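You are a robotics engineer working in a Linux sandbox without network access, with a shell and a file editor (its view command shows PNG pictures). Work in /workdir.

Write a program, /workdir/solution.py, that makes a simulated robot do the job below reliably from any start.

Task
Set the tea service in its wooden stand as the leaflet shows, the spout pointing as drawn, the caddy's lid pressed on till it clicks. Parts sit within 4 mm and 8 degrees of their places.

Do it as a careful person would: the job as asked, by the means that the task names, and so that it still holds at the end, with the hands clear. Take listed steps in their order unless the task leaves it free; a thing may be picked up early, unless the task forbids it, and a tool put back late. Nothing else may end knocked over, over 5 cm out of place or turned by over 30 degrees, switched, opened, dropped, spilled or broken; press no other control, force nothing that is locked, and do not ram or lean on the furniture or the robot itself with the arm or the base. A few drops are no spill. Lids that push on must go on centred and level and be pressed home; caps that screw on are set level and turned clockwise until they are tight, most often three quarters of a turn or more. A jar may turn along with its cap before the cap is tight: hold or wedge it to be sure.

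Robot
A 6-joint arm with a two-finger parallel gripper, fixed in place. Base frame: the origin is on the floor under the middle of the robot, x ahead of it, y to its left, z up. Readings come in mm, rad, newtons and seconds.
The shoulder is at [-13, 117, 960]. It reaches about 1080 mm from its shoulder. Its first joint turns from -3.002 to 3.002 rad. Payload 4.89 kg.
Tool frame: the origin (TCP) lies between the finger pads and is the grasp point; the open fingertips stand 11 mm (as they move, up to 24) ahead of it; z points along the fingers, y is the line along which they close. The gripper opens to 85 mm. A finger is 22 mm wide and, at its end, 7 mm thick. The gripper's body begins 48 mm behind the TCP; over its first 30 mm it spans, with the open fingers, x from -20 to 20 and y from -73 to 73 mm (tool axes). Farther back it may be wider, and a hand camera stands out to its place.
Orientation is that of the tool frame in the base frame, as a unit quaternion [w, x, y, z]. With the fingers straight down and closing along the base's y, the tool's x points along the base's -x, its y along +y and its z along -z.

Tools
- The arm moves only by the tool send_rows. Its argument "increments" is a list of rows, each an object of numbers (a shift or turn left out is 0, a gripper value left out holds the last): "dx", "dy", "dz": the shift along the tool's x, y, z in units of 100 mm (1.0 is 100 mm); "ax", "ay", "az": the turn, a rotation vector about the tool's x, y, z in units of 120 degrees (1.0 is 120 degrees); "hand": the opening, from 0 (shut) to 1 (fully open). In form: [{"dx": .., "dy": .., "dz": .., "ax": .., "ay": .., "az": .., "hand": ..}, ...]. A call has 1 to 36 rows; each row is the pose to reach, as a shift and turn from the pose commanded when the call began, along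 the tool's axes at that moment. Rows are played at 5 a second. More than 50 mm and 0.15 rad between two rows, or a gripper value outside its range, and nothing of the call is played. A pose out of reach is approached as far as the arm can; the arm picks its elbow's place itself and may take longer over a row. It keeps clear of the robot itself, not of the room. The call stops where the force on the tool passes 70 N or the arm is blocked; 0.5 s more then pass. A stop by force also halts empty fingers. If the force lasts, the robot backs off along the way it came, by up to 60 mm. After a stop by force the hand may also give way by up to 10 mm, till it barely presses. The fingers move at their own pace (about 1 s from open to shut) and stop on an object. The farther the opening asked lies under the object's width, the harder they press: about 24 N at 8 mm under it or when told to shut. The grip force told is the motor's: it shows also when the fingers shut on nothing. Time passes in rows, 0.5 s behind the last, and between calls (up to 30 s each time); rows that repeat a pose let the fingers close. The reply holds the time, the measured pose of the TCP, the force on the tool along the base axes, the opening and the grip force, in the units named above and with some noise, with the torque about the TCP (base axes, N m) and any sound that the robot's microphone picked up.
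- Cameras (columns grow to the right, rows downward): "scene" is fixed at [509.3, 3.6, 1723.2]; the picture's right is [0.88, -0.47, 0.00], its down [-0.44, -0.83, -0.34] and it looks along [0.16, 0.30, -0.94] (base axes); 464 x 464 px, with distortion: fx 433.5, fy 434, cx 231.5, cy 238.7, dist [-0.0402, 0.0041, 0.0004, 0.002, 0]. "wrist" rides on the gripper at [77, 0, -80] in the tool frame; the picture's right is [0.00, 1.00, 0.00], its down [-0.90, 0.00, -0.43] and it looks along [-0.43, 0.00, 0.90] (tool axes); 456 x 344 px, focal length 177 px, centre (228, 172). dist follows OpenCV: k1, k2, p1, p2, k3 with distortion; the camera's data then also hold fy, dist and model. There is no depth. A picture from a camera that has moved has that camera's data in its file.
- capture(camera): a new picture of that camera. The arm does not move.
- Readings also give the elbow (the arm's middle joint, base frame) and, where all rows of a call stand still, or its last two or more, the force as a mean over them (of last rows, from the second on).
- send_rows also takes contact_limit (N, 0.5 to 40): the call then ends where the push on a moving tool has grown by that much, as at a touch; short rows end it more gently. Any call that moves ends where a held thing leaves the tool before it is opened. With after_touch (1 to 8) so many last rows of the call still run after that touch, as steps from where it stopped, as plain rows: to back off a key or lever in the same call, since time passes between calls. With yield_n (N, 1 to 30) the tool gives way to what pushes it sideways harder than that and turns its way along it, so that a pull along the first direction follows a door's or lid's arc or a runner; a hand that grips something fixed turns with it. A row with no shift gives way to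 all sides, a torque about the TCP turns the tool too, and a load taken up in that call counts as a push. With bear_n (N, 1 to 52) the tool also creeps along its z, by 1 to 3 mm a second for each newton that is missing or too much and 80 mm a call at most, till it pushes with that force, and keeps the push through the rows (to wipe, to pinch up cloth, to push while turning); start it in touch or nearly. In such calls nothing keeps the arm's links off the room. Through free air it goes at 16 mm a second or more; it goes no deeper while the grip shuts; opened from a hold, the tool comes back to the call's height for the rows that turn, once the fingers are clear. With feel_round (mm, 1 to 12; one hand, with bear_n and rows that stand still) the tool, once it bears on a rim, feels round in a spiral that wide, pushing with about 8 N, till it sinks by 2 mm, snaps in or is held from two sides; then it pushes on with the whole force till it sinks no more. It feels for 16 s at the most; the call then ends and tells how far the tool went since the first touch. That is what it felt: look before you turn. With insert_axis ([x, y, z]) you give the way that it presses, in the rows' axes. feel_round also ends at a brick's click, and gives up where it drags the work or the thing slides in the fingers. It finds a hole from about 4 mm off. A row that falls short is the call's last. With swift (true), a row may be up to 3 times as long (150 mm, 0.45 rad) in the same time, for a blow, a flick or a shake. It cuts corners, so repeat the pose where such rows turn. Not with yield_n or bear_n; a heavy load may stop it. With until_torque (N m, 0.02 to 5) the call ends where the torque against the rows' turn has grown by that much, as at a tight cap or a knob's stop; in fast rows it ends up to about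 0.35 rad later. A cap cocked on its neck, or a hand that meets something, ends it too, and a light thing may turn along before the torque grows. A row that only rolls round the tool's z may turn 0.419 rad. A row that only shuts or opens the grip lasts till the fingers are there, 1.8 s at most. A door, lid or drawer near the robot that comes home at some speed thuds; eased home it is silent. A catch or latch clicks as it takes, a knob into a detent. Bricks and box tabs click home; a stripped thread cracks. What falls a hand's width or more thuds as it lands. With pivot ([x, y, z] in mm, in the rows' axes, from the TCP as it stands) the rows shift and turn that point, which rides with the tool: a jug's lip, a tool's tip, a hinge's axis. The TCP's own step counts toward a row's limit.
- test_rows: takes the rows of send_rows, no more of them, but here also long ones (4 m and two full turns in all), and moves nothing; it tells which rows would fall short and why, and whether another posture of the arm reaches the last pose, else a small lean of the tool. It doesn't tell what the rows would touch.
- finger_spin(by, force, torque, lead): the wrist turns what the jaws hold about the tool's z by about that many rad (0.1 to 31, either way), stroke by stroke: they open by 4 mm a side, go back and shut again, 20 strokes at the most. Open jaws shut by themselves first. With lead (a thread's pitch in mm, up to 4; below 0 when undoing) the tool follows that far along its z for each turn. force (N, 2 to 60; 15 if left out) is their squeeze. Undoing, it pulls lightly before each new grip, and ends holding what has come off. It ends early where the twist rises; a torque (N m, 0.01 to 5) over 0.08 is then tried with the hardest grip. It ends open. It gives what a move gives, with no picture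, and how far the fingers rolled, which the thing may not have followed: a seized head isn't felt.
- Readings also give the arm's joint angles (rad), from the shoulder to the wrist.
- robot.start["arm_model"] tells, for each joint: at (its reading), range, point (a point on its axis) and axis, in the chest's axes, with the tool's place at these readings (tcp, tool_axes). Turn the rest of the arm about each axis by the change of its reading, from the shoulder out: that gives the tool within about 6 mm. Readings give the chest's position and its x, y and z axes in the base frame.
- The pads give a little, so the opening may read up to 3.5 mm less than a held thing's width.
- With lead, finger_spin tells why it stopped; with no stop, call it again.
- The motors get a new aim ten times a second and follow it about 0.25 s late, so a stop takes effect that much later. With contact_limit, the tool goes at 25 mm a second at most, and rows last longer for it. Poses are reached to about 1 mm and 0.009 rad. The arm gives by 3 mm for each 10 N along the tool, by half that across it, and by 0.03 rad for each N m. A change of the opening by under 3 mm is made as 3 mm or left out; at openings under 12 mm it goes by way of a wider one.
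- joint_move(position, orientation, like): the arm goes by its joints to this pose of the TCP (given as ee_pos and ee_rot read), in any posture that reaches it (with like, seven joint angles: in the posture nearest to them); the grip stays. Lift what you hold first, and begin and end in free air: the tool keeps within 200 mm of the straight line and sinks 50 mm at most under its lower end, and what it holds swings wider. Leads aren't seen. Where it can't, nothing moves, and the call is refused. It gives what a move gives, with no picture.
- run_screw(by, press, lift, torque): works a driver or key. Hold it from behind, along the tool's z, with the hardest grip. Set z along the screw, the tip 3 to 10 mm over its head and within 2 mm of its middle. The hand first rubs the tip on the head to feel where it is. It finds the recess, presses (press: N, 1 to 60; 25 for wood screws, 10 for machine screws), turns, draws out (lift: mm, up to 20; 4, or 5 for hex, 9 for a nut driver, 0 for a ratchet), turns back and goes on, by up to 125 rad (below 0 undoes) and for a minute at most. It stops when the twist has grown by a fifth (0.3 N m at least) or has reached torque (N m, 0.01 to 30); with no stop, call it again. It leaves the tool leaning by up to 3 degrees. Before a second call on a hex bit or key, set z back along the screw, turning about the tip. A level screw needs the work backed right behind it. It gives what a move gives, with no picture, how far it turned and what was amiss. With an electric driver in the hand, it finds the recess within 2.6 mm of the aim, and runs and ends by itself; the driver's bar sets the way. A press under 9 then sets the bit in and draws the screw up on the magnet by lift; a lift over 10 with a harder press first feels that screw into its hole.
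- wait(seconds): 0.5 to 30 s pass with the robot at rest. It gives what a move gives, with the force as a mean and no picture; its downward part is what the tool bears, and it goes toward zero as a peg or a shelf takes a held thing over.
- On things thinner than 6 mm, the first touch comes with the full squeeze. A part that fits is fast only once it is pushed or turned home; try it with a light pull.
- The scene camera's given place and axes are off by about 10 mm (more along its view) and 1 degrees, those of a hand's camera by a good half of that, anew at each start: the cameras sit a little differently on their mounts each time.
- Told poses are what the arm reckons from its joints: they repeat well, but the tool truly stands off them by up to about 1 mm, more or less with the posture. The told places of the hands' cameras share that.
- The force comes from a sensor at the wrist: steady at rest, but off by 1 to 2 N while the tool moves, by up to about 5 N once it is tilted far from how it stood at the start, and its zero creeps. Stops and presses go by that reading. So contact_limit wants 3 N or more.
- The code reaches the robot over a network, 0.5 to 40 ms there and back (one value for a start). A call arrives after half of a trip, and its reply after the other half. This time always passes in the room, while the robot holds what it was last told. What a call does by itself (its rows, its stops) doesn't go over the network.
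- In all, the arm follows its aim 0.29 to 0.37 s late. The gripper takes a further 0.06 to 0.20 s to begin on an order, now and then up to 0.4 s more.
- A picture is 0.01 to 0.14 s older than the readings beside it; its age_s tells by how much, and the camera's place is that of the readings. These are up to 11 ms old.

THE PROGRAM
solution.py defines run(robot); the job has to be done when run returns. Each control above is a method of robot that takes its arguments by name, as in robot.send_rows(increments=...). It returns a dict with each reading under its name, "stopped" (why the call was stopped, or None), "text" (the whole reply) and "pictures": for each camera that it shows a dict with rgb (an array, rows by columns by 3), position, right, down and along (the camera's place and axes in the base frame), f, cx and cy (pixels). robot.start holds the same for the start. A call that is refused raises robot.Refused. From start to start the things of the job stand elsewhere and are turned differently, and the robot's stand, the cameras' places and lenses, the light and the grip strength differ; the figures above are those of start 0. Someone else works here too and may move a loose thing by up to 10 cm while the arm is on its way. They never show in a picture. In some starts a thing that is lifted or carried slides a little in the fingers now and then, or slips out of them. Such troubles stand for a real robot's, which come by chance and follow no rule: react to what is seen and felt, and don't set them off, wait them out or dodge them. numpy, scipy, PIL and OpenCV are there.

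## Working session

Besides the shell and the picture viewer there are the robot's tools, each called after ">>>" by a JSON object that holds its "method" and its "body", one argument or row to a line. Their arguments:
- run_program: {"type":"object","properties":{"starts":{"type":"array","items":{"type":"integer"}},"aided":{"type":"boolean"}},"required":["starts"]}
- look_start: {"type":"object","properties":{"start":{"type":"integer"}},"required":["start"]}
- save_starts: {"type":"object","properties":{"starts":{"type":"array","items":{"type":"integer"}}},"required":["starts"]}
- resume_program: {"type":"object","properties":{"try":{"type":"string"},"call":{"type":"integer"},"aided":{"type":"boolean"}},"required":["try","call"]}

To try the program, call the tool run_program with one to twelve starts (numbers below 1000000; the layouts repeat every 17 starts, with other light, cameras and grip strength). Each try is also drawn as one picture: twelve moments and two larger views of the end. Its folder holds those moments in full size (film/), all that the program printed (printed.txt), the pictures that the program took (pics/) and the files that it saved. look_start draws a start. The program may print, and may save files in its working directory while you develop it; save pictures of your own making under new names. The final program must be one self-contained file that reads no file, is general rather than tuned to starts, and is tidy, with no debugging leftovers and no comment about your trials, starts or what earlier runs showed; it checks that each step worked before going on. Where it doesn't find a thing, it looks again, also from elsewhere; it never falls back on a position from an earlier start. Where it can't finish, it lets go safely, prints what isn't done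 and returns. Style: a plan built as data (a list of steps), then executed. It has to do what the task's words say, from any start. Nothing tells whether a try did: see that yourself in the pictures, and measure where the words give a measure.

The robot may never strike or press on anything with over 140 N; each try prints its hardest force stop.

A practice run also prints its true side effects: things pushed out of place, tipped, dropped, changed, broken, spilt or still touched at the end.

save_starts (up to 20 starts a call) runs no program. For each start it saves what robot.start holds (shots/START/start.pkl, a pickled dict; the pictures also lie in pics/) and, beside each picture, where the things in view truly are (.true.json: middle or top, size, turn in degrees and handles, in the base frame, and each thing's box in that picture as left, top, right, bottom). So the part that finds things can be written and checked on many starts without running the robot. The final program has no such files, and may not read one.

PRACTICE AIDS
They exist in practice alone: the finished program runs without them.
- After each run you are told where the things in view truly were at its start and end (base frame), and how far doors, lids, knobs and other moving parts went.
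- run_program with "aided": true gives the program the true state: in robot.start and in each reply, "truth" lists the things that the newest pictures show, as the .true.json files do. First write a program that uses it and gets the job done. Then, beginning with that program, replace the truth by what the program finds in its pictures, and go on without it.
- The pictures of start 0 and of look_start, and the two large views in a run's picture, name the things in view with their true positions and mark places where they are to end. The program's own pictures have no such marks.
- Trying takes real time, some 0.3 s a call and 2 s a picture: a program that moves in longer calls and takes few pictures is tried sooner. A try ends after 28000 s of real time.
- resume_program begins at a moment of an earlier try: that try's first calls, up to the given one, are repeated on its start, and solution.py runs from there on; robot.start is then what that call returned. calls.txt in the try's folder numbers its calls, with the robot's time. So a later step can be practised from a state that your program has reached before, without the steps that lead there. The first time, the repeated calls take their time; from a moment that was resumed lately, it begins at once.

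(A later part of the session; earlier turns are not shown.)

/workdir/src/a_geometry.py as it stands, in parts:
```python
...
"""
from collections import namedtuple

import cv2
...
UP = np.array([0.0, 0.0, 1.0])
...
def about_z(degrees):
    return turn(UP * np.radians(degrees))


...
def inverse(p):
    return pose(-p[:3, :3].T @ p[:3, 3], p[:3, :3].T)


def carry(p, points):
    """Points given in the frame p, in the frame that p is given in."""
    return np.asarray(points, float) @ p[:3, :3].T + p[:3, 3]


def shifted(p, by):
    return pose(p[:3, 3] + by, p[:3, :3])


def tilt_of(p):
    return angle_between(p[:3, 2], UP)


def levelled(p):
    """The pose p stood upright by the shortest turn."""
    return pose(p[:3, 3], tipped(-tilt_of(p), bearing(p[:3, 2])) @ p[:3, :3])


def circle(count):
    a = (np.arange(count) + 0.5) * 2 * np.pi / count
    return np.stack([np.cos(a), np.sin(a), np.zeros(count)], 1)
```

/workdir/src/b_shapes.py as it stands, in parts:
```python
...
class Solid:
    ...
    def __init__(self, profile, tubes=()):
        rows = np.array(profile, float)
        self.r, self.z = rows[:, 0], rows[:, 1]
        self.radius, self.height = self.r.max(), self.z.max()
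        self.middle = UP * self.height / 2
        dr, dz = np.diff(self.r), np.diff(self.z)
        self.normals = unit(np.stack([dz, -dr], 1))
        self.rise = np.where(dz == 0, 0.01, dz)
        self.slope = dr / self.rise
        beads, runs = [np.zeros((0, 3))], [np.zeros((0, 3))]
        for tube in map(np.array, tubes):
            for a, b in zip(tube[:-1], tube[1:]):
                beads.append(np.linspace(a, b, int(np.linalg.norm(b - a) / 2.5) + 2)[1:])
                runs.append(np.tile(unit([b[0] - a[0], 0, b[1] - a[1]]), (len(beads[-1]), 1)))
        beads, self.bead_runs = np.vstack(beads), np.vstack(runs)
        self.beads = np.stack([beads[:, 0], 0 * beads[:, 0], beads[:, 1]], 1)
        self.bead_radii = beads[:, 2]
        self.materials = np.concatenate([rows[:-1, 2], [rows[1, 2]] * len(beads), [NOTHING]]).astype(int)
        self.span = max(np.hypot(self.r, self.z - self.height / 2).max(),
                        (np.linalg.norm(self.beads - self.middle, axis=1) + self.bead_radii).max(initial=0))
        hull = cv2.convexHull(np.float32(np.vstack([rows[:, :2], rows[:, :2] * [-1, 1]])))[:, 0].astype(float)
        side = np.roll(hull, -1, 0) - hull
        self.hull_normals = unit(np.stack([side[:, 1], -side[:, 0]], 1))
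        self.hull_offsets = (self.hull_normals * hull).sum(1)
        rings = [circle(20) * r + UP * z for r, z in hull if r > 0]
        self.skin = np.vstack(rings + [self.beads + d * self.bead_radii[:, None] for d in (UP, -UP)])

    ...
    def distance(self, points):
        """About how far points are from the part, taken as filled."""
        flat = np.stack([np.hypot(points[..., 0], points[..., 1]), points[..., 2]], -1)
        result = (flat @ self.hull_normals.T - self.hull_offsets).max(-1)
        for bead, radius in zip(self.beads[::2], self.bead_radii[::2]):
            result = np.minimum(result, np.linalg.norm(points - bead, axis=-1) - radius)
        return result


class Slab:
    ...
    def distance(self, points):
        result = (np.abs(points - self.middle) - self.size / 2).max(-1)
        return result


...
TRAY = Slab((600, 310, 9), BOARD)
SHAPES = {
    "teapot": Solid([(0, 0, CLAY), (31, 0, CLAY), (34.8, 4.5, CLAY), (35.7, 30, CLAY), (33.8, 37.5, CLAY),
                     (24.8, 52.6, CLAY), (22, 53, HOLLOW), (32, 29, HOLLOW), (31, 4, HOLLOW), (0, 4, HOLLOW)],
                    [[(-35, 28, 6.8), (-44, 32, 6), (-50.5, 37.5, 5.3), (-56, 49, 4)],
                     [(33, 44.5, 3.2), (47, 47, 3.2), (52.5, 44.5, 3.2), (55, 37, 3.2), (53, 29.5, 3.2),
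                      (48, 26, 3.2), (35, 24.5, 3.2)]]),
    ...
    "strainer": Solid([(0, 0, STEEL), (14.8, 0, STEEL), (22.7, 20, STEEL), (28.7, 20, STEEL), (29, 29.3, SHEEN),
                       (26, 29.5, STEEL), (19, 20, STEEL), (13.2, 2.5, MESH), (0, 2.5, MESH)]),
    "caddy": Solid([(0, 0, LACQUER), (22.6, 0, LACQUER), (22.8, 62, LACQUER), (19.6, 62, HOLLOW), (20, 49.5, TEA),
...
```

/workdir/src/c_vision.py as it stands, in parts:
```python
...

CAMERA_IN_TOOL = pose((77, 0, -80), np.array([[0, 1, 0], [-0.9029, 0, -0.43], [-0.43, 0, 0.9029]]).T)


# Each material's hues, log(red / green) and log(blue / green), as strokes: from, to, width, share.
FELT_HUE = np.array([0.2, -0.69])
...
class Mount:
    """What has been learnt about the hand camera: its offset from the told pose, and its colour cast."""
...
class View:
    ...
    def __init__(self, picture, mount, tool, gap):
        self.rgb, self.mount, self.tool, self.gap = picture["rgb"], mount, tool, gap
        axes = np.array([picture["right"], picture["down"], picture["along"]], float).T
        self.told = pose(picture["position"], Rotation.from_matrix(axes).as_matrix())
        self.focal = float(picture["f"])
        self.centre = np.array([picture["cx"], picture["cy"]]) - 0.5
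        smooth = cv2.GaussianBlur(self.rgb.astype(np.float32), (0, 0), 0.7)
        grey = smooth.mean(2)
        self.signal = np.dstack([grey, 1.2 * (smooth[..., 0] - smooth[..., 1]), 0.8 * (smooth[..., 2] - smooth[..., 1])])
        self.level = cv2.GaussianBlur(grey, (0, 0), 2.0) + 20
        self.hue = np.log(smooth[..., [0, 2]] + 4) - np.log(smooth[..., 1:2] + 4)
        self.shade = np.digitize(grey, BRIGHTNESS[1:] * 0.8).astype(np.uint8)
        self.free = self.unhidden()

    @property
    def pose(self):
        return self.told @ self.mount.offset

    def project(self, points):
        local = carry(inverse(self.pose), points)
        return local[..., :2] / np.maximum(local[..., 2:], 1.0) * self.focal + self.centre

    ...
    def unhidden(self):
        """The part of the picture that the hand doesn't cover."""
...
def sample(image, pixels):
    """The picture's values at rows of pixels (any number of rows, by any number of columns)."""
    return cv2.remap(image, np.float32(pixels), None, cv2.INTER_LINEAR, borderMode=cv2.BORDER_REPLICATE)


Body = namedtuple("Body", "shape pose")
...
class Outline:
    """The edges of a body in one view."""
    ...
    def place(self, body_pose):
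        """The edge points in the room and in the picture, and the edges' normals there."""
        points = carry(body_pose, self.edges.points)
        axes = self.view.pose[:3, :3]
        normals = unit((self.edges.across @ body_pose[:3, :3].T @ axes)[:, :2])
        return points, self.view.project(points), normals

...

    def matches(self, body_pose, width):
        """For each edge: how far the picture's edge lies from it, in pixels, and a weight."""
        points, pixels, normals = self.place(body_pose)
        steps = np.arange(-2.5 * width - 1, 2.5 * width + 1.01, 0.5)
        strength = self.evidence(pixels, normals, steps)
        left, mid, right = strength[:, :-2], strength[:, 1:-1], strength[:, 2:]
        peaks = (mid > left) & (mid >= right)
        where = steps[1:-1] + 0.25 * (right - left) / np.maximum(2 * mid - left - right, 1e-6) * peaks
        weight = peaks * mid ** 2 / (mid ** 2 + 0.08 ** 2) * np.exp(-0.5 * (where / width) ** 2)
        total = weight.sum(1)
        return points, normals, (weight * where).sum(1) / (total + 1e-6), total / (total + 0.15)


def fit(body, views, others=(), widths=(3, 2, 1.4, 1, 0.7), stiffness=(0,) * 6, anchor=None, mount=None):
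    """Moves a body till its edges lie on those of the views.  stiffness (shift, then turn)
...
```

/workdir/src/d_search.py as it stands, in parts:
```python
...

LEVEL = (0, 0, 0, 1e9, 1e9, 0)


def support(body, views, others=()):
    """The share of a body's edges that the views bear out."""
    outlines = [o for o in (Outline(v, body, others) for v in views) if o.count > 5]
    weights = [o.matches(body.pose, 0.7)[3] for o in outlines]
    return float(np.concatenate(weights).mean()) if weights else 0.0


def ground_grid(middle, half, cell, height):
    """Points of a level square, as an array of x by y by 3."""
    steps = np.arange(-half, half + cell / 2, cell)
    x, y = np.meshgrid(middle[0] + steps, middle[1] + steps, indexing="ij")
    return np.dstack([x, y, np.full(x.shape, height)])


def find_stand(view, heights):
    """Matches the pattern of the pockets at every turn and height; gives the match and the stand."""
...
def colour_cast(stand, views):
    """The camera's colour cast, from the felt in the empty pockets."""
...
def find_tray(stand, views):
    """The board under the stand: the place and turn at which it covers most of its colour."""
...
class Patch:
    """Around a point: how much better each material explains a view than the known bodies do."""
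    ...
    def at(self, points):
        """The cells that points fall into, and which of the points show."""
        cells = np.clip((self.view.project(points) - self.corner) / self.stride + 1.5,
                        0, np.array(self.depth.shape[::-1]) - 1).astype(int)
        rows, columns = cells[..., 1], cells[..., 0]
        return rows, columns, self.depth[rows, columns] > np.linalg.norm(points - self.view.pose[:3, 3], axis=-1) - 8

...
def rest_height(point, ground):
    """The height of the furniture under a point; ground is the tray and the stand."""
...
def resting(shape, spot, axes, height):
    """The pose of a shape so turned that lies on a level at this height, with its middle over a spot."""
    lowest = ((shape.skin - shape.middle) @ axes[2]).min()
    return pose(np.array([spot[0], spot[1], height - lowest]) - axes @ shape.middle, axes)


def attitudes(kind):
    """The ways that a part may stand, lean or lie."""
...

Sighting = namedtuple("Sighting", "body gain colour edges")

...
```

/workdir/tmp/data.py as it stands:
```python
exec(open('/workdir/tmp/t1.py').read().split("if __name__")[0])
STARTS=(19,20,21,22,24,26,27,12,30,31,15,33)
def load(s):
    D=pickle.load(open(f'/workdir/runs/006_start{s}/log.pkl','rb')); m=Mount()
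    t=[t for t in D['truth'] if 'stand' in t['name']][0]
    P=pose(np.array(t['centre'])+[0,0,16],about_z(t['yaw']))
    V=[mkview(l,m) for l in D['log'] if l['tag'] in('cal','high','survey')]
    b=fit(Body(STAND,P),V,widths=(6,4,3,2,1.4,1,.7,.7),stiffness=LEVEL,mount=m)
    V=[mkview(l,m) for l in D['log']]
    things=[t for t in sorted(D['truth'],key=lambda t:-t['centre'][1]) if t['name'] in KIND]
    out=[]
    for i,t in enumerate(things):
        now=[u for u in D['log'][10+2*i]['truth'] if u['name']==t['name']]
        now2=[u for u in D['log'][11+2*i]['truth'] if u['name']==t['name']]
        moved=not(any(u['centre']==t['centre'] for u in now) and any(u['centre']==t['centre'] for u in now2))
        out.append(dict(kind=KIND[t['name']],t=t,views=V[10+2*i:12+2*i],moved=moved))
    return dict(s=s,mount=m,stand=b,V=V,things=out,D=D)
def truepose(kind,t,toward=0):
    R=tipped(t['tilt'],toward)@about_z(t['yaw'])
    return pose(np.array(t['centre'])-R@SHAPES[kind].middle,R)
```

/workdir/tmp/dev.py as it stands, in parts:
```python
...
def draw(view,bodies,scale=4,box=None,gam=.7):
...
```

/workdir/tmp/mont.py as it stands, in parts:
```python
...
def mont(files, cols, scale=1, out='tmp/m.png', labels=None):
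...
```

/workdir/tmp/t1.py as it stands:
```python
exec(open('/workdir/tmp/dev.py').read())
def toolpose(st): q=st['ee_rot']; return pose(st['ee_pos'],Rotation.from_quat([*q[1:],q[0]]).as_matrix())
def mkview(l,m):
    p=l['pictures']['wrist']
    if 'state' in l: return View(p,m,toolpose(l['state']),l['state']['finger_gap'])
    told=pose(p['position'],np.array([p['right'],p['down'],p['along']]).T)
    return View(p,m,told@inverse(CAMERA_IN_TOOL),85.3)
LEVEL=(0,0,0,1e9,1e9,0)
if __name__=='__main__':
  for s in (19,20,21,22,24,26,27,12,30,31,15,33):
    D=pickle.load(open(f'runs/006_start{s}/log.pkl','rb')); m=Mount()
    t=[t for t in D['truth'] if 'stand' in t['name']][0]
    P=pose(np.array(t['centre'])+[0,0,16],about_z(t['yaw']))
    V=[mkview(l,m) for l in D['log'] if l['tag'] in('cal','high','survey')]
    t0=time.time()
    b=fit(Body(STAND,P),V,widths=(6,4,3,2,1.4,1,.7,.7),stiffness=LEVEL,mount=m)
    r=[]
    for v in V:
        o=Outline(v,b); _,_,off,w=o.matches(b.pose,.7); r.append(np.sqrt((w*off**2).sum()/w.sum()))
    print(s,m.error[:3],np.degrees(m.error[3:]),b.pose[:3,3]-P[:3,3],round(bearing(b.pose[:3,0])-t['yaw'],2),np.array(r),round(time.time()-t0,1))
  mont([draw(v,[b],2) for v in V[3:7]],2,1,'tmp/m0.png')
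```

```bash
cd /workdir && python - <<'E'
import re
p='src/b_shapes.py'; s=open(p).read()
old=s[s.index("        hull = cv2.convexHull"):s.index("        self.skin =")]
s=s.replace(old,"""        self.outside = np.vstack([rows[:self.z.argmax() + 1, :2], [0, self.height]])
        rings = [circle(20) * r + UP * z for r, z in self.outside if r > 0]
""")
old=s[s.index('        """About how far points'):s.index("        for bead, radius in zip")]
s=s.replace(old,'''        """How far points are from the part, taken as filled."""
        r, z = np.hypot(points[:, 0], points[:, 1]), points[:, 2]
        offset, run = np.column_stack([r, z])[:, None] - self.outside[:-1], np.diff(self.outside, axis=0)
        share = np.clip((offset * run).sum(2) / ((run ** 2).sum(1) + 1e-9), 0, 1)
        result = np.linalg.norm(offset - share[..., None] * run, axis=2).min(1)
        result[r < np.interp(z, self.outside[:, 1], self.outside[:, 0], 0, 0)] *= -1
''')
s=s.replace("""        result = (np.abs(points - self.middle) - self.size / 2).max(-1)
        return result
""","""        return (np.abs(points - self.middle) - self.size / 2).max(-1)
""")
open(p,'w').write(s)
p='src/a_geometry.py'; s=open(p).read()
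s=s.replace("from collections import namedtuple\n","import copy\nfrom collections import namedtuple\nfrom functools import lru_cache\n")
s=s.replace("def circle(count):",'''def middle_of(body):
    return carry(body.pose, body.shape.middle)


def circle(count):''')
open(p,'w').write(s)
p='src/c_vision.py'; s=open(p).read()
s=s.replace('''CAMERA_IN_TOOL = pose((77, 0, -80), np.array([[0, 1, 0], [-0.9029, 0, -0.43], [-0.43, 0, 0.9029]]).T)


''','')
s=s.replace('''    def project(self, points):''','''    def from_hand(self):
        """The same view, with poses counted in the tool frame."""
        view = copy.copy(self)
        view.told, view.tool = inverse(self.tool) @ self.told, pose()
        return view

    def project(self, points):''')
open(p,'w').write(s)

p='src/d_search.py'; s=open(p).read()
s=s[:s.index('Sighting = namedtuple')]+'''class Sighting(namedtuple("Sighting", "body gain colour edges area")):
    @property
    def sure(self):
        return self.colour > 0.3 and self.edges > 0.55


def judge(body, views, known, patches=None):
    """How well a body agrees with the views, in colour and in edges."""
    patches = patches or [Patch(v, middle_of(body), body.shape.span, known) for v in views]
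    gain, area = np.sum([p.gain(body, np.zeros((1, 3))) for p in patches], 0)[:, 0]
    edges = support(body, views, known)
    return Sighting(body, (gain + area * (edges - 0.4)) / len(views), gain / max(area, 300), edges, area / len(views))


def best_views(views, point, count):
    """The nearest views that show the surroundings of a point."""
    around = point + circle(12) * 35

    def merit(view):
        return sample(view.free, view.project(around)[None]).mean() ** 3 / np.linalg.norm(point - view.pose[:3, 3])

    ranked = sorted(views, key=merit, reverse=True)[:count]
    return [v for v in ranked if merit(v) > 0.25 * merit(ranked[0])] or ranked[:1]


def search_part(kind, spot, views, known, guesses=(), reach=15):
    """The pose of a part near a spot that agrees best with the views; known begins with the tray and the stand."""
    shape = SHAPES[kind]
    height = rest_height(spot, known[:2])
    middle = np.array([spot[0], spot[1], height + shape.height / 2])
    patches = [Patch(v, middle, shape.span + reach, known) for v in views]
    shifts = ground_grid((0, 0), reach, 3, 0).reshape(-1, 3)
    trials = []
    for axes in attitudes(kind):
        body = Body(shape, resting(shape, spot, axes, height))
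        gains = sum(p.gain(body, shifts)[0] for p in patches)
        trials.append((gains.max(), shifted(body.pose, shifts[gains.argmax()])))
    ranked = [place for _, place in sorted(trials, key=lambda t: -t[0])]
    upright = next(place for place in ranked if tilt_of(place) < 1)

    def refined(place):
        return judge(fit(Body(shape, place), views, known, (2.5, 1.6, 1, 0.7), LOOSE), views, known, patches)

    best = max(map(refined, [*guesses, upright] + [p for p in ranked[:4] if p is not upright]), key=lambda s: s.gain)
    if len(shape.beads):
        turns = [pose(axes=about_z(degrees)) for degrees in (0, -12, 12, 168, 180, 192)]
        best = max([best] + [refined(best.body.pose @ t) for t in turns], key=lambda s: s.gain)
    return best


def stood_up(body, views, known):
    """A part that seems nearly upright, fitted again as standing level."""
    if tilt_of(body.pose) > 5:
        return body
    return fit(Body(body.shape, levelled(body.pose)), views, known, (1.4, 1, 0.7), LEVEL)


def likely_spots(kind, views, known, margin, count):
    """Spots up to a margin around the tray where the views show a part's colour, unexplained by the known bodies."""
    shape, cell, tray = SHAPES[kind], 4.0, known[0]
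    half = TRAY.size[0] / 2 + margin + 40
    grid = ground_grid(tray.pose[:2, 3], half, cell, tray.pose[2, 3] + shape.height / 2)
    total, seen = np.zeros(grid.shape[:2]), np.full(grid.shape[:2], 0.7)
    for view in views:
        patch = Patch(view, grid[len(grid) // 2, len(grid) // 2], half + 50, known, stride=2)
        rows, columns, shows = patch.at(grid)
        total += patch.odds[..., TELLING[kind]].max(2)[rows, columns].clip(-1) * shows
        seen += shows
    heat = ndimage.gaussian_filter(total / seen, 0.45 * shape.radius / cell)
    outside = (np.abs(carry(inverse(tray.pose), grid)[..., :2]) - TRAY.size[:2] / 2).max(2)
    peaks = np.argwhere((heat == ndimage.maximum_filter(heat, 7)) & (heat > 0.1) & (outside < margin))
    return [grid[tuple(at)] for at in sorted(peaks, key=lambda at: -heat[tuple(at)])[:count]]


def overlap(a, b):
    """How deep one part reaches into another."""
    return -min(other.shape.distance(carry(inverse(other.pose) @ one.pose, np.vstack([one.shape.skin, one.shape.middle]))).min()
                for one, other in ((a, b), (b, a)))


def find_parts(kinds, views, known, margin):
    """Looks for one part for each entry of kinds; gives those found, as (kind, body)."""
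    sightings = [(kind, search_part(kind, spot, best_views(views, spot, 4), known))
                 for kind in sorted(set(kinds))
                 for spot in likely_spots(kind, views, known, margin, kinds.count(kind) + 5)]
    wanted, found = list(kinds), []
    for kind, sighting in sorted(sightings, key=lambda s: -s[1].gain):
        taken = known[2:] + [body for _, body in found]
        if kind in wanted and sighting.sure and all(overlap(sighting.body, body) < 7 for body in taken):
            wanted.remove(kind)
            found.append((kind, sighting.body))
    return found
'''
s=s.replace("LEVEL = (0, 0, 0, 1e9, 1e9, 0)\n",'''LEVEL = (0, 0, 0, 1e9, 1e9, 0)
LOOSE = (0.02, 0.02, 0.3, 30, 30, 30)
TELLING = {"teapot": [CLAY, HOLLOW], "teapot lid": [CLAY], "pitcher": [GLAZE, WHITE], "strainer": [STEEL, SHEEN],
           "caddy": [LACQUER], "caddy lid": [GOLD, GILT], "cup": [GLAZE, WHITE]}
''')
open(p,'w').write(s)
p='tmp/t1.py'; s=open(p).read()
s=s.replace("def toolpose","CAMERA_IN_TOOL = pose((77, 0, -80), np.array([[0, 1, 0], [-0.9029, 0, -0.43], [-0.43, 0, 0.9029]]).T)\ndef toolpose",1)
open(p,'w').write(s)
E
cat > tmp/t7.py <<'E'
exec(open('/workdir/tmp/data.py').read())
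KINDS=list(SHAPES)+['cup']*3
for s in STARTS[int(sys.argv[1])::2]:
    d=load(s); D=d['D']; t0=time.time()
    m=Mount(); V=[mkview(l,m) for l in D['log'][:10]]
    q,b=find_stand(V[0],[716,746,776,806,836])
    b=fit(b,V[:1],widths=(3,2,1.4,1),stiffness=LEVEL)
    b=fit(b,V[:3],widths=(6,4,3,2),stiffness=LEVEL,mount=m)
    b=fit(b,V,widths=(4,3,2,1.4,1,.7,.7),stiffness=LEVEL,mount=m)
    print(s,'stand',b.pose[:3,3]-d['stand'].pose[:3,3],m.error[:3]-d['mount'].error[:3],round(support(b,V),2),round(time.time()-t0))
    V=d['V'][:10]
    d['mount'].cast=colour_cast(d['stand'],V)
    tray=find_tray(d['stand'],V); known=[tray,d['stand']]; t0=time.time()
    F=find_parts(KINDS,V,known,60); txt=''
    for kind,body in F:
        T=np.array([th['t']['centre'] for th in d['things'] if th['kind']==kind])
        e=np.linalg.norm(T-middle_of(body),axis=1).min()
        if e>5: txt+=' BAD %s %d'%(kind,e)
    miss=list(KINDS)
    for k,_ in F: miss.remove(k)
    print('    found',len(F),txt,'missing',miss,round(time.time()-t0))
E
export OMP_NUM_THREADS=1 OPENBLAS_NUM_THREADS=1; (python tmp/t7.py 0 > tmp/o0 2>&1 &  python tmp/t7.py 1 > tmp/o1 2>&1; wait); cat tmp/o0 tmp/o1
```

```text
19 stand [-0. -0.  0.] [ 0. -0. -0.] 0.82 1
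    found 10  missing [] 17
21 stand [-0.  0.  0.] [ 0.  0. -0.] 0.84 1
    found 10  BAD cup 6 missing [] 18
24 stand [-0.  0. -0.] [ 0. -0.  0.] 0.84 1
    found 10  missing [] 16
27 stand [ 0. -0.  0.] [-0. -0. -0.] 0.84 1
    found 10  missing [] 17
30 stand [-0. -0. -0.] [0. 0. 0.] 0.82 1
    found 9  missing ['strainer'] 15
15 stand [-0.  0.  0.] [-0. -0. -0.] 0.83 1
    found 9  missing ['strainer'] 18
20 stand [-0.  0. -0.] [ 0. -0.  0.] 0.83 1
    found 10  missing [] 17
22 stand [ 0. -0.  0.] [ 0.  0. -0.] 0.84 1
    found 10  BAD cup 6 missing [] 17
26 stand [ 0.  0. -0.] [-0. -0.  0.] 0.84 1
    found 10  missing [] 17
12 stand [-0.  0. -0.] [ 0.  0. -0.] 0.84 1
    found 10  missing [] 16
31 stand [-0.  0. -0.] [-0. -0.  0.] 0.83 1
    found 10  missing [] 16
33 stand [ 0. -0.  0.] [-0.  0. -0.] 0.84 1
    found 10  missing [] 17
```

```bash
cd /workdir && export OMP_NUM_THREADS=1 OPENBLAS_NUM_THREADS=1 && cat > tmp/t8.py <<'E'
exec(open('/workdir/tmp/data.py').read())
ims=[]
for s in (30,15,33):
    d=load(s); V=d['V'][:10]
    d['mount'].cast=colour_cast(d['stand'],V)
    tray=find_tray(d['stand'],V); known=[tray,d['stand']]
    th=[t for t in d['things'] if t['kind']=='strainer'][0]; c=np.array(th['t']['centre']); print(s,th['t'])
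    print([ (int(np.linalg.norm((p-c)[:2]))) for p in likely_spots('strainer',V,known,60,20)])
    for vs in (best_views(V,c,4),th['views']):
        q=search_part('strainer',c,vs,known)
        print(len(vs),tilt_of(q.body.pose),middle_of(q.body)-c,q[1:])
        ims+= [draw(v,[q.body],3,100) for v in vs[:2]]
mont(ims,4,1,'tmp/m0.png')
E
python tmp/t8.py
```

```text
30 {'name': 'tea strainer', 'centre': [582.0, 316.0, 755.0], 'size': [58.0, 58.0, 29.0], 'yaw': -165.0, 'tilt': 55, 'foot_top_z': [720.0, 791.0]}
[233, 107, 365, 304, 182, 219, 461]
3 29.82114116446597 [-12.42   3.36   1.48] (np.float64(912.47452099708), np.float64(0.3168903454258872), 0.46467225829425335, np.float64(2391.4149659863947))
2 55.738690641694205 [-0.31 -0.88  0.31] (np.float64(1214.5343359830244), np.float64(0.24301857132095475), 0.6351138198411769, np.float64(2540.1632653061224))
15 {'name': 'tea strainer', 'centre': [614.0, 631.0, 758.0], 'size': [58.0, 58.0, 29.0], 'yaw': 171.0, 'tilt': 0, 'foot_top_z': [744.0, 773.0]}
[141, 553, 82, 541, 569, 535, 652, 8, 172]
4 0.25951970488402426 [ 0.62  0.2  -0.13] (np.float64(738.8363680804115), np.float64(0.030331969609124165), 0.6712269870656722, np.float64(2450.05612244898))
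2 0.5273092984192601 [ 0.96 -0.37  0.39] (np.float64(2190.3449659988946), np.float64(0.47096480067374774), 0.7168018449564237, np.float64(2780.448979591837))
33 {'name': 'tea strainer', 'centre': [597.0, 380.0, 758.0], 'size': [58.0, 58.0, 29.0], 'yaw': 52.0, 'tilt': 0, 'foot_top_z': [744.0, 773.0]}
[197, 3, 418, 98, 264, 185]
4 0.41396364706890354 [-1.11  0.58 -0.08] (np.float64(1659.8552132228394), np.float64(0.33890514773922364), 0.7373868576815552, np.float64(2454.3469387755104))
2 0.10785817835072176 [-1.34  0.61 -0.94] (np.float64(3015.7394584707167), np.float64(0.7666235301635991), 0.7113455357677353, np.float64(2797.6122448979595))
```

View /workdir/tmp/m0.png

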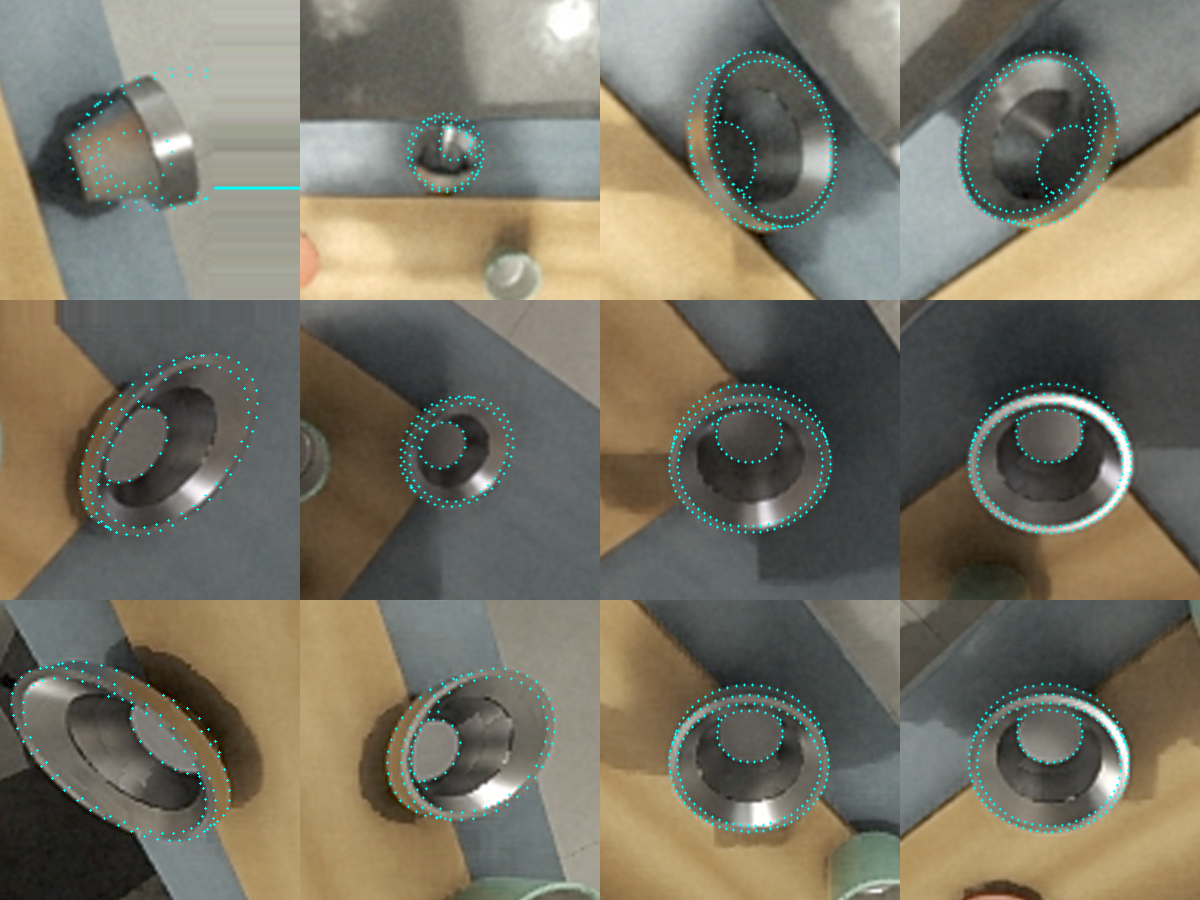

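```bash
cd /workdir && python - <<'E'
p='src/b_shapes.py'; s=open(p).read()
s=s.replace("(26, 29.5, STEEL), (19, 20, STEEL), (13.2, 2.5, MESH), (0, 2.5, MESH)]","(26, 29.5, STEEL), (19.5, 20, MESH), (13.2, 2.5, SHEEN), (0, 2.5, SHEEN)]")
open(p,'w').write(s)
p='src/c_vision.py'; s=open(p).read()
s=s.replace('''        self.free = self.unhidden()
''','''        self.free = self.unhidden()
        gx, gy = (cv2.Sobel(self.signal, -1, k, 1 - k) / (8 * self.level[..., None]) for k in (1, 0))
        grain = np.dstack([(a * b).sum(2) for a, b in ((gx, gx), (gx, gy), (gy, gy))]) * self.free[..., None]
        grain = cv2.GaussianBlur(grain, (0, 0), 0.9)
        self.grain = grain / (grain[..., :1] + grain[..., 2:] + 0.04 ** 2)
''')
s=s.replace('''    def matches(self, body_pose, width):''','''    def hold(self, body_pose, shifts):
        """For each shift of the body: roughly how well the picture bears out its edges (0 to 1)."""
        points, _, normals = self.place(body_pose)
        x, y = normals.T
        grain = sample(self.view.grain, self.view.project(points + shifts[:, None]))
        return (grain * np.column_stack([x * x, 2 * x * y, y * y])).sum(2).mean(1)

    def matches(self, body_pose, width):''')
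open(p,'w').write(s)
p='src/d_search.py'; s=open(p).read()
s=s.replace('''        gains = sum(p.gain(body, shifts)[0] for p in patches)
''','''        gains = np.zeros(len(shifts))
        for patch in patches:
            outline, (gain, area) = Outline(patch.view, body), patch.gain(body, shifts)
            gains += gain + (2 * area * (outline.hold(body.pose, shifts) - 0.4) if outline.count > 5 else 0)
''')
s=s.replace("(gain + area * (edges - 0.4))","(gain + 2 * area * (edges - 0.4))")
old=s[s.index("def likely_spots"):s.index("def overlap")]
s=s.replace(old,'''def likely_spots(kinds, views, known, margin):
    """Spots up to a margin around the tray where a part's colour, or any round thing, is not explained yet."""
    cell, tray, half = 4.0, known[0], TRAY.size[0] / 2 + margin + 40
    patches = [Patch(view, tray.pose[:3, 3], half + 80, known, stride=2) for view in views]
    for kind in sorted(set(kinds)):
        shape = SHAPES[kind]
        grid = ground_grid(tray.pose[:2, 3], half, cell, tray.pose[2, 3] + shape.height / 2)
        blur = 0.45 * shape.radius / cell
        colour, curves, seen = 0, 0, 0.7
        for patch in patches:
            rows, columns, shows = patch.at(grid)
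            colour += ndimage.gaussian_filter(patch.odds[..., TELLING[kind]].max(2)[rows, columns].clip(-1) * shows, blur)
            grain = sample(patch.view.grain, patch.view.project(grid)) * shows[..., None]
            xx, xy, yy = cv2.split(cv2.GaussianBlur(grain, (0, 0), 1.2 * blur))
            curves += xx + yy - np.hypot(xx - yy, 2 * xy)
            seen += ndimage.gaussian_filter(1.0 * shows, blur)
        free = (np.abs(carry(inverse(tray.pose), grid)[..., :2]) - TRAY.size[:2] / 2).max(2) < margin
        heat = (colour + 8 * curves) / seen
        peaks = np.argwhere((heat == ndimage.maximum_filter(heat, 7)) & (heat > 0.3) & free)
        spots = [grid[tuple(at)] for at in sorted(peaks, key=lambda at: -heat[tuple(at)])]
        spots = [s for s in spots if all(np.linalg.norm(s - middle_of(b)) > b.shape.radius + 8 for b in known[2:])]
        yield from ((kind, spot) for spot in spots[:kinds.count(kind) + 4])


''')
s=s.replace('''                 for kind in sorted(set(kinds))
                 for spot in likely_spots(kind, views, known, margin, kinds.count(kind) + 5)]''','''                 for kind, spot in likely_spots(kinds, views, known, margin)]''')
open(p,'w').write(s)
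E
cat > tmp/t7.py <<'E'
exec(open('/workdir/tmp/data.py').read())
KINDS=list(SHAPES)+['cup']*3
R=[]
for s in STARTS[int(sys.argv[1])::2]:
    d=load(s); D=d['D']; V=d['V'][:10]
    d['mount'].cast=colour_cast(d['stand'],V)
    tray=find_tray(d['stand'],V); known=[tray,d['stand']]; t0=time.time(); txt={}
    for kind,spot in likely_spots(KINDS,V,known,60):
        T=np.array([th['t']['centre'] for th in d['things'] if th['kind']==kind])
        q=search_part(kind,spot,best_views(V,spot,4),known)
        e=np.linalg.norm(T-middle_of(q.body),axis=1).min()
        other=min(d['things'],key=lambda th:np.linalg.norm(th['t']['centre']-middle_of(q.body)))
        on=other['kind'] if np.linalg.norm(other['t']['centre']-middle_of(q.body))<45 else '-'
        R.append((s,kind,e,on,q.colour,q.edges,q.gain,q.area))
        txt[kind]=txt.get(kind,'')+('+' if e<8 else '.')
    print(s,txt,round(time.time()-t0))
pickle.dump(R,open('tmp/R%s.pkl'%sys.argv[1],'wb'))
E
export OMP_NUM_THREADS=1 OPENBLAS_NUM_THREADS=1; (python tmp/t7.py 0 > tmp/o0 2>&1 &  python tmp/t7.py 1 > tmp/o1 2>&1; wait); cat tmp/o0 tmp/o1
cat > tmp/t8.py <<'E'
import pickle,numpy as np
R=pickle.load(open('tmp/R0.pkl','rb'))+pickle.load(open('tmp/R1.pkl','rb'))
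f=lambda r:r[4]+2*(r[5]-.4)
for k in sorted({r[1] for r in R}):
    T=sorted([r for r in R if r[1]==k and r[2]<8],key=f); F=sorted([r for r in R if r[1]==k and r[2]>=8],key=f)[::-1]
    print(k,'true',['%.2f/%.2f'%r[4:6] for r in T[:3]],'false empty',['%.2f/%.2f'%r[4:6] for r in F if r[3]=='-'][:3],'false',['%s %.2f/%.2f'%r[3:6] for r in F if r[3]!='-'][:3])
E
python tmp/t8.py
```

```text
19 {'caddy': '+....', 'caddy lid': '.....', 'cup': '.++.++..', 'pitcher': '..+..', 'strainer': '+....', 'teapot': '++...', 'teapot lid': '..+..'} 30
21 {'caddy': '.+...', 'caddy lid': '.....', 'cup': '.++++...', 'pitcher': '...++', 'strainer': '+....', 'teapot': '++...', 'teapot lid': '..+..'} 30
24 {'caddy': '.++..', 'caddy lid': '....+', 'cup': '.+++..+.', 'pitcher': '....+', 'strainer': '+....', 'teapot': '++...', 'teapot lid': '...+.'} 28
27 {'caddy': '+....', 'caddy lid': '....+', 'cup': '.+++..+.', 'pitcher': '.....', 'strainer': '+....', 'teapot': '+....', 'teapot lid': '..+..'} 32
30 {'caddy': '..+.+', 'caddy lid': '.....', 'cup': '+++....+', 'pitcher': '..+..', 'strainer': '.....', 'teapot': '++...', 'teapot lid': '..+..'} 28
15 {'caddy': '+...+', 'caddy lid': '...+.', 'cup': '.+++.+..', 'pitcher': '+....', 'strainer': '.....', 'teapot': '++...', 'teapot lid': '..+..'} 32
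20 {'caddy': '+....', 'caddy lid': '....+', 'cup': '.++.++..', 'pitcher': '.+...', 'strainer': '+....', 'teapot': '+....', 'teapot lid': '...+.'} 30
22 {'caddy': '.+...', 'caddy lid': '.....', 'cup': '.++++...', 'pitcher': '.....', 'strainer': '+....', 'teapot': '+....', 'teapot lid': '...+.'} 30
26 {'caddy': '+....', 'caddy lid': '...+.', 'cup': '.++.++..', 'pitcher': '...+.', 'strainer': '+....', 'teapot': '++...', 'teapot lid': '..+..'} 29
12 {'caddy': '.++..', 'caddy lid': '.....', 'cup': '.+++.+..', 'pitcher': '..+..', 'strainer': '+....', 'teapot': '+....', 'teapot lid': '..+..'} 31
31 {'caddy': '.+...', 'caddy lid': '....+', 'cup': '.++++...', 'pitcher': '.....', 'strainer': '+....', 'teapot': '++...', 'teapot lid': '....+'} 29
33 {'caddy': '..+..', 'caddy lid': '..+..', 'cup': '++++....', 'pitcher': '.+..+', 'strainer': '+....', 'teapot': '+....', 'teapot lid': '..+..'} 32
caddy true ['0.43/0.77', '0.41/0.78', '0.41/0.79'] false empty ['-0.16/0.61'] false ['cup 0.55/0.72', 'teapot 0.59/0.61', 'teapot 0.63/0.58']
caddy lid true ['0.72/0.82', '0.75/0.84', '0.88/0.80'] false empty [] false ['cup 0.45/0.79', 'strainer 0.61/0.70', 'cup 0.61/0.69']
cup true ['0.58/0.77', '0.77/0.69', '0.74/0.73'] false empty ['0.15/0.53'] false ['pitcher 0.85/0.59', 'pitcher 0.87/0.57', 'pitcher 0.83/0.58']
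pitcher true ['0.79/0.72', '0.73/0.75', '0.81/0.74'] false empty ['-0.14/0.47', '-0.12/0.46'] false ['cup 0.45/0.53', 'cup 0.22/0.57', 'cup 0.16/0.56']
strainer true ['0.36/0.74', '0.54/0.69', '0.54/0.75'] false empty ['0.25/0.50'] false ['cup 0.49/0.59', 'cup 0.47/0.56', 'cup 0.41/0.58']
teapot true ['0.90/0.73', '0.90/0.73', '0.89/0.77'] false empty [] false ['caddy -0.16/0.50', 'caddy -0.20/0.51', 'caddy -0.23/0.48']
teapot lid true ['0.95/0.76', '0.96/0.75', '0.92/0.78'] false empty [] false ['teapot 0.83/0.61', 'teapot 0.97/0.53', 'teapot 0.97/0.52']
```

```bash
cd /workdir && python - <<'E'
p='src/d_search.py'; s=open(p).read()
old=s[s.index("def likely_spots"):]
s=s.replace(old,'''def likely_spots(kind, views, known, margin):
    """Spots up to a margin around the tray where a part's colour, or any round thing, is not explained yet."""
    shape, cell, tray, half = SHAPES[kind], 4.0, known[0], TRAY.size[0] / 2 + margin + 40
    grid = ground_grid(tray.pose[:2, 3], half, cell, tray.pose[2, 3] + shape.height / 2)
    blur = 0.45 * shape.radius / cell
    colour, curves, seen = 0, 0, 0.7
    for view in views:
        patch = Patch(view, tray.pose[:3, 3], half + 80, known, stride=2)
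        rows, columns, shows = patch.at(grid)
        colour += ndimage.gaussian_filter(patch.odds[..., TELLING[kind]].max(2)[rows, columns].clip(0) * shows, blur)
        grain = sample(view.grain, view.project(grid)) * shows[..., None]
        xx, xy, yy = cv2.split(cv2.GaussianBlur(grain, (0, 0), 1.2 * blur))
        curves += xx + yy - np.hypot(xx - yy, 2 * xy)
        seen += ndimage.gaussian_filter(1.0 * shows, blur)
    heat = (colour / seen + 0.5) * (curves / seen + 0.02)
    inside = (np.abs(carry(inverse(tray.pose), grid)[..., :2]) - TRAY.size[:2] / 2).max(2) < margin
    peaks = np.argwhere((heat == ndimage.maximum_filter(heat, 7)) & inside)
    spots = [grid[tuple(at)] for at in sorted(peaks, key=lambda at: -heat[tuple(at)])]
    return [s for s in spots if all(np.linalg.norm(s - middle_of(b)) > b.shape.radius + 8 for b in known[2:])]


def overlap(a, b):
    """How deep one part reaches into another."""
    return -min(other.shape.distance(carry(inverse(other.pose) @ one.pose, np.vstack([one.shape.skin, one.shape.middle]))).min()
                for one, other in ((a, b), (b, a)))


def find_parts(kind, count, views, known, margin):
    """Up to so many parts of a kind that the views show, the surest first."""
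    sightings = [search_part(kind, spot, best_views(views, spot, 4), known)
                 for spot in likely_spots(kind, views, known, margin)[:count + 3]]
    found = []
    for sighting in sorted(sightings, key=lambda s: -s.gain):
        if sighting.sure and all(overlap(sighting.body, body) < 7 for body in known[2:] + found):
            found.append(sighting.body)
    return found[:count]
''')
s=s.replace("return self.colour > 0.3 and self.edges > 0.55","return self.edges > 0.58 and self.colour + 2 * self.edges > 1.3")
s=s.replace('''TELLING = {"teapot": [CLAY, HOLLOW], "teapot lid": [CLAY], "pitcher": [GLAZE, WHITE], "strainer": [STEEL, SHEEN],
           "caddy": [LACQUER], "caddy lid": [GOLD, GILT], "cup": [GLAZE, WHITE]}''','''
# The materials that give each part away; the parts are looked for in this order, the plainest to see first.
TELLING = {"teapot": [CLAY, HOLLOW], "pitcher": [GLAZE, WHITE], "teapot lid": [CLAY], "cup": [GLAZE, WHITE],
           "caddy": [LACQUER], "caddy lid": [GOLD, GILT], "strainer": [STEEL, SHEEN]}''')
open(p,'w').write(s)
E
cat > tmp/t7.py <<'E'
exec(open('/workdir/tmp/data.py').read())
for s in STARTS[int(sys.argv[1])::2]:
    d=load(s); D=d['D']; V=d['V'][:10]
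    d['mount'].cast=colour_cast(d['stand'],V)
    tray=find_tray(d['stand'],V); known=[tray,d['stand']]; t0=time.time(); txt=''
    for kind in TELLING:
        T=np.array([th['t']['centre'] for th in d['things'] if th['kind']==kind])
        rank=''.join('+' if np.linalg.norm((T-p)[:,:2],axis=1).min()<20 else '.' for p in likely_spots(kind,V,known,60)[:len(T)+3])
        F=find_parts(kind,len(T),V,known,60); known+=F
        txt+=' | %s %s %s'%(kind,rank,[int(np.linalg.norm(T-middle_of(b),axis=1).min()) for b in F])
    print(s,txt,round(time.time()-t0))
E
export OMP_NUM_THREADS=1 OPENBLAS_NUM_THREADS=1; (python tmp/t7.py 0 > tmp/o0 2>&1 &  python tmp/t7.py 1 > tmp/o1 2>&1; wait); cat tmp/o0 tmp/o1
```

```text
19  | teapot ++.. [1] | pitcher .+.. [1] | teapot lid +... [1] | cup +.+++.. [3, 2, 1, 0] | caddy +... [0] | caddy lid .+.. [1] | strainer +... [1] 28
21  | teapot .... [2] | pitcher ...+ [1] | teapot lid +... [2] | cup .++++.. [3, 2, 1, 2] | caddy +... [1] | caddy lid .+.. [1] | strainer +... [1] 26
24  | teapot +... [0] | pitcher .... [] | teapot lid +... [0] | cup .+++.+. [0, 4, 1, 3] | caddy +... [0] | caddy lid .++. [0] | strainer +... [1] 25
27  | teapot .... [1] | pitcher .... [] | teapot lid +... [1] | cup .+++.+. [1, 2, 0, 0] | caddy +... [0] | caddy lid .++. [0] | strainer +... [1] 25
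30  | teapot .... [2] | pitcher ..+. [1] | teapot lid +... [1] | cup ++++... [4, 2, 1, 1] | caddy +... [1] | caddy lid ++.. [1] | strainer .... [13] 24
15  | teapot .... [0] | pitcher +... [0] | teapot lid +... [1] | cup +++.+.. [1, 0, 1, 2] | caddy ++.. [1] | caddy lid +... [0] | strainer ..+. [0] 25
20  | teapot +... [1] | pitcher .+.. [0] | teapot lid +... [1] | cup .++++.. [0, 0, 0, 0] | caddy +... [0] | caddy lid .+.. [0] | strainer +... [0] 28
22  | teapot +... [1] | pitcher .... [] | teapot lid +... [0] | cup .++++.. [2, 6, 0, 3] | caddy +... [1] | caddy lid .+.. [1] | strainer +... [1] 27
26  | teapot +... [1] | pitcher ...+ [0] | teapot lid +... [1] | cup .++++.. [3, 1, 0, 0] | caddy +... [0] | caddy lid .+.. [0] | strainer +... [0] 25
12  | teapot .... [1] | pitcher ..+. [1] | teapot lid +... [0] | cup .+++... [0, 1, 1, 4] | caddy ++.. [0] | caddy lid .+.. [0] | strainer +... [0] 26
31  | teapot .... [1] | pitcher .... [] | teapot lid +... [0] | cup .++++.. [3, 1, 2, 0] | caddy +... [0] | caddy lid .+.. [0] | strainer +... [0] 24
33  | teapot +... [2] | pitcher .++. [2] | teapot lid +... [1] | cup ++++... [2, 1, 2, 1] | caddy +... [1] | caddy lid +... [1] | strainer +... [1] 25
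```

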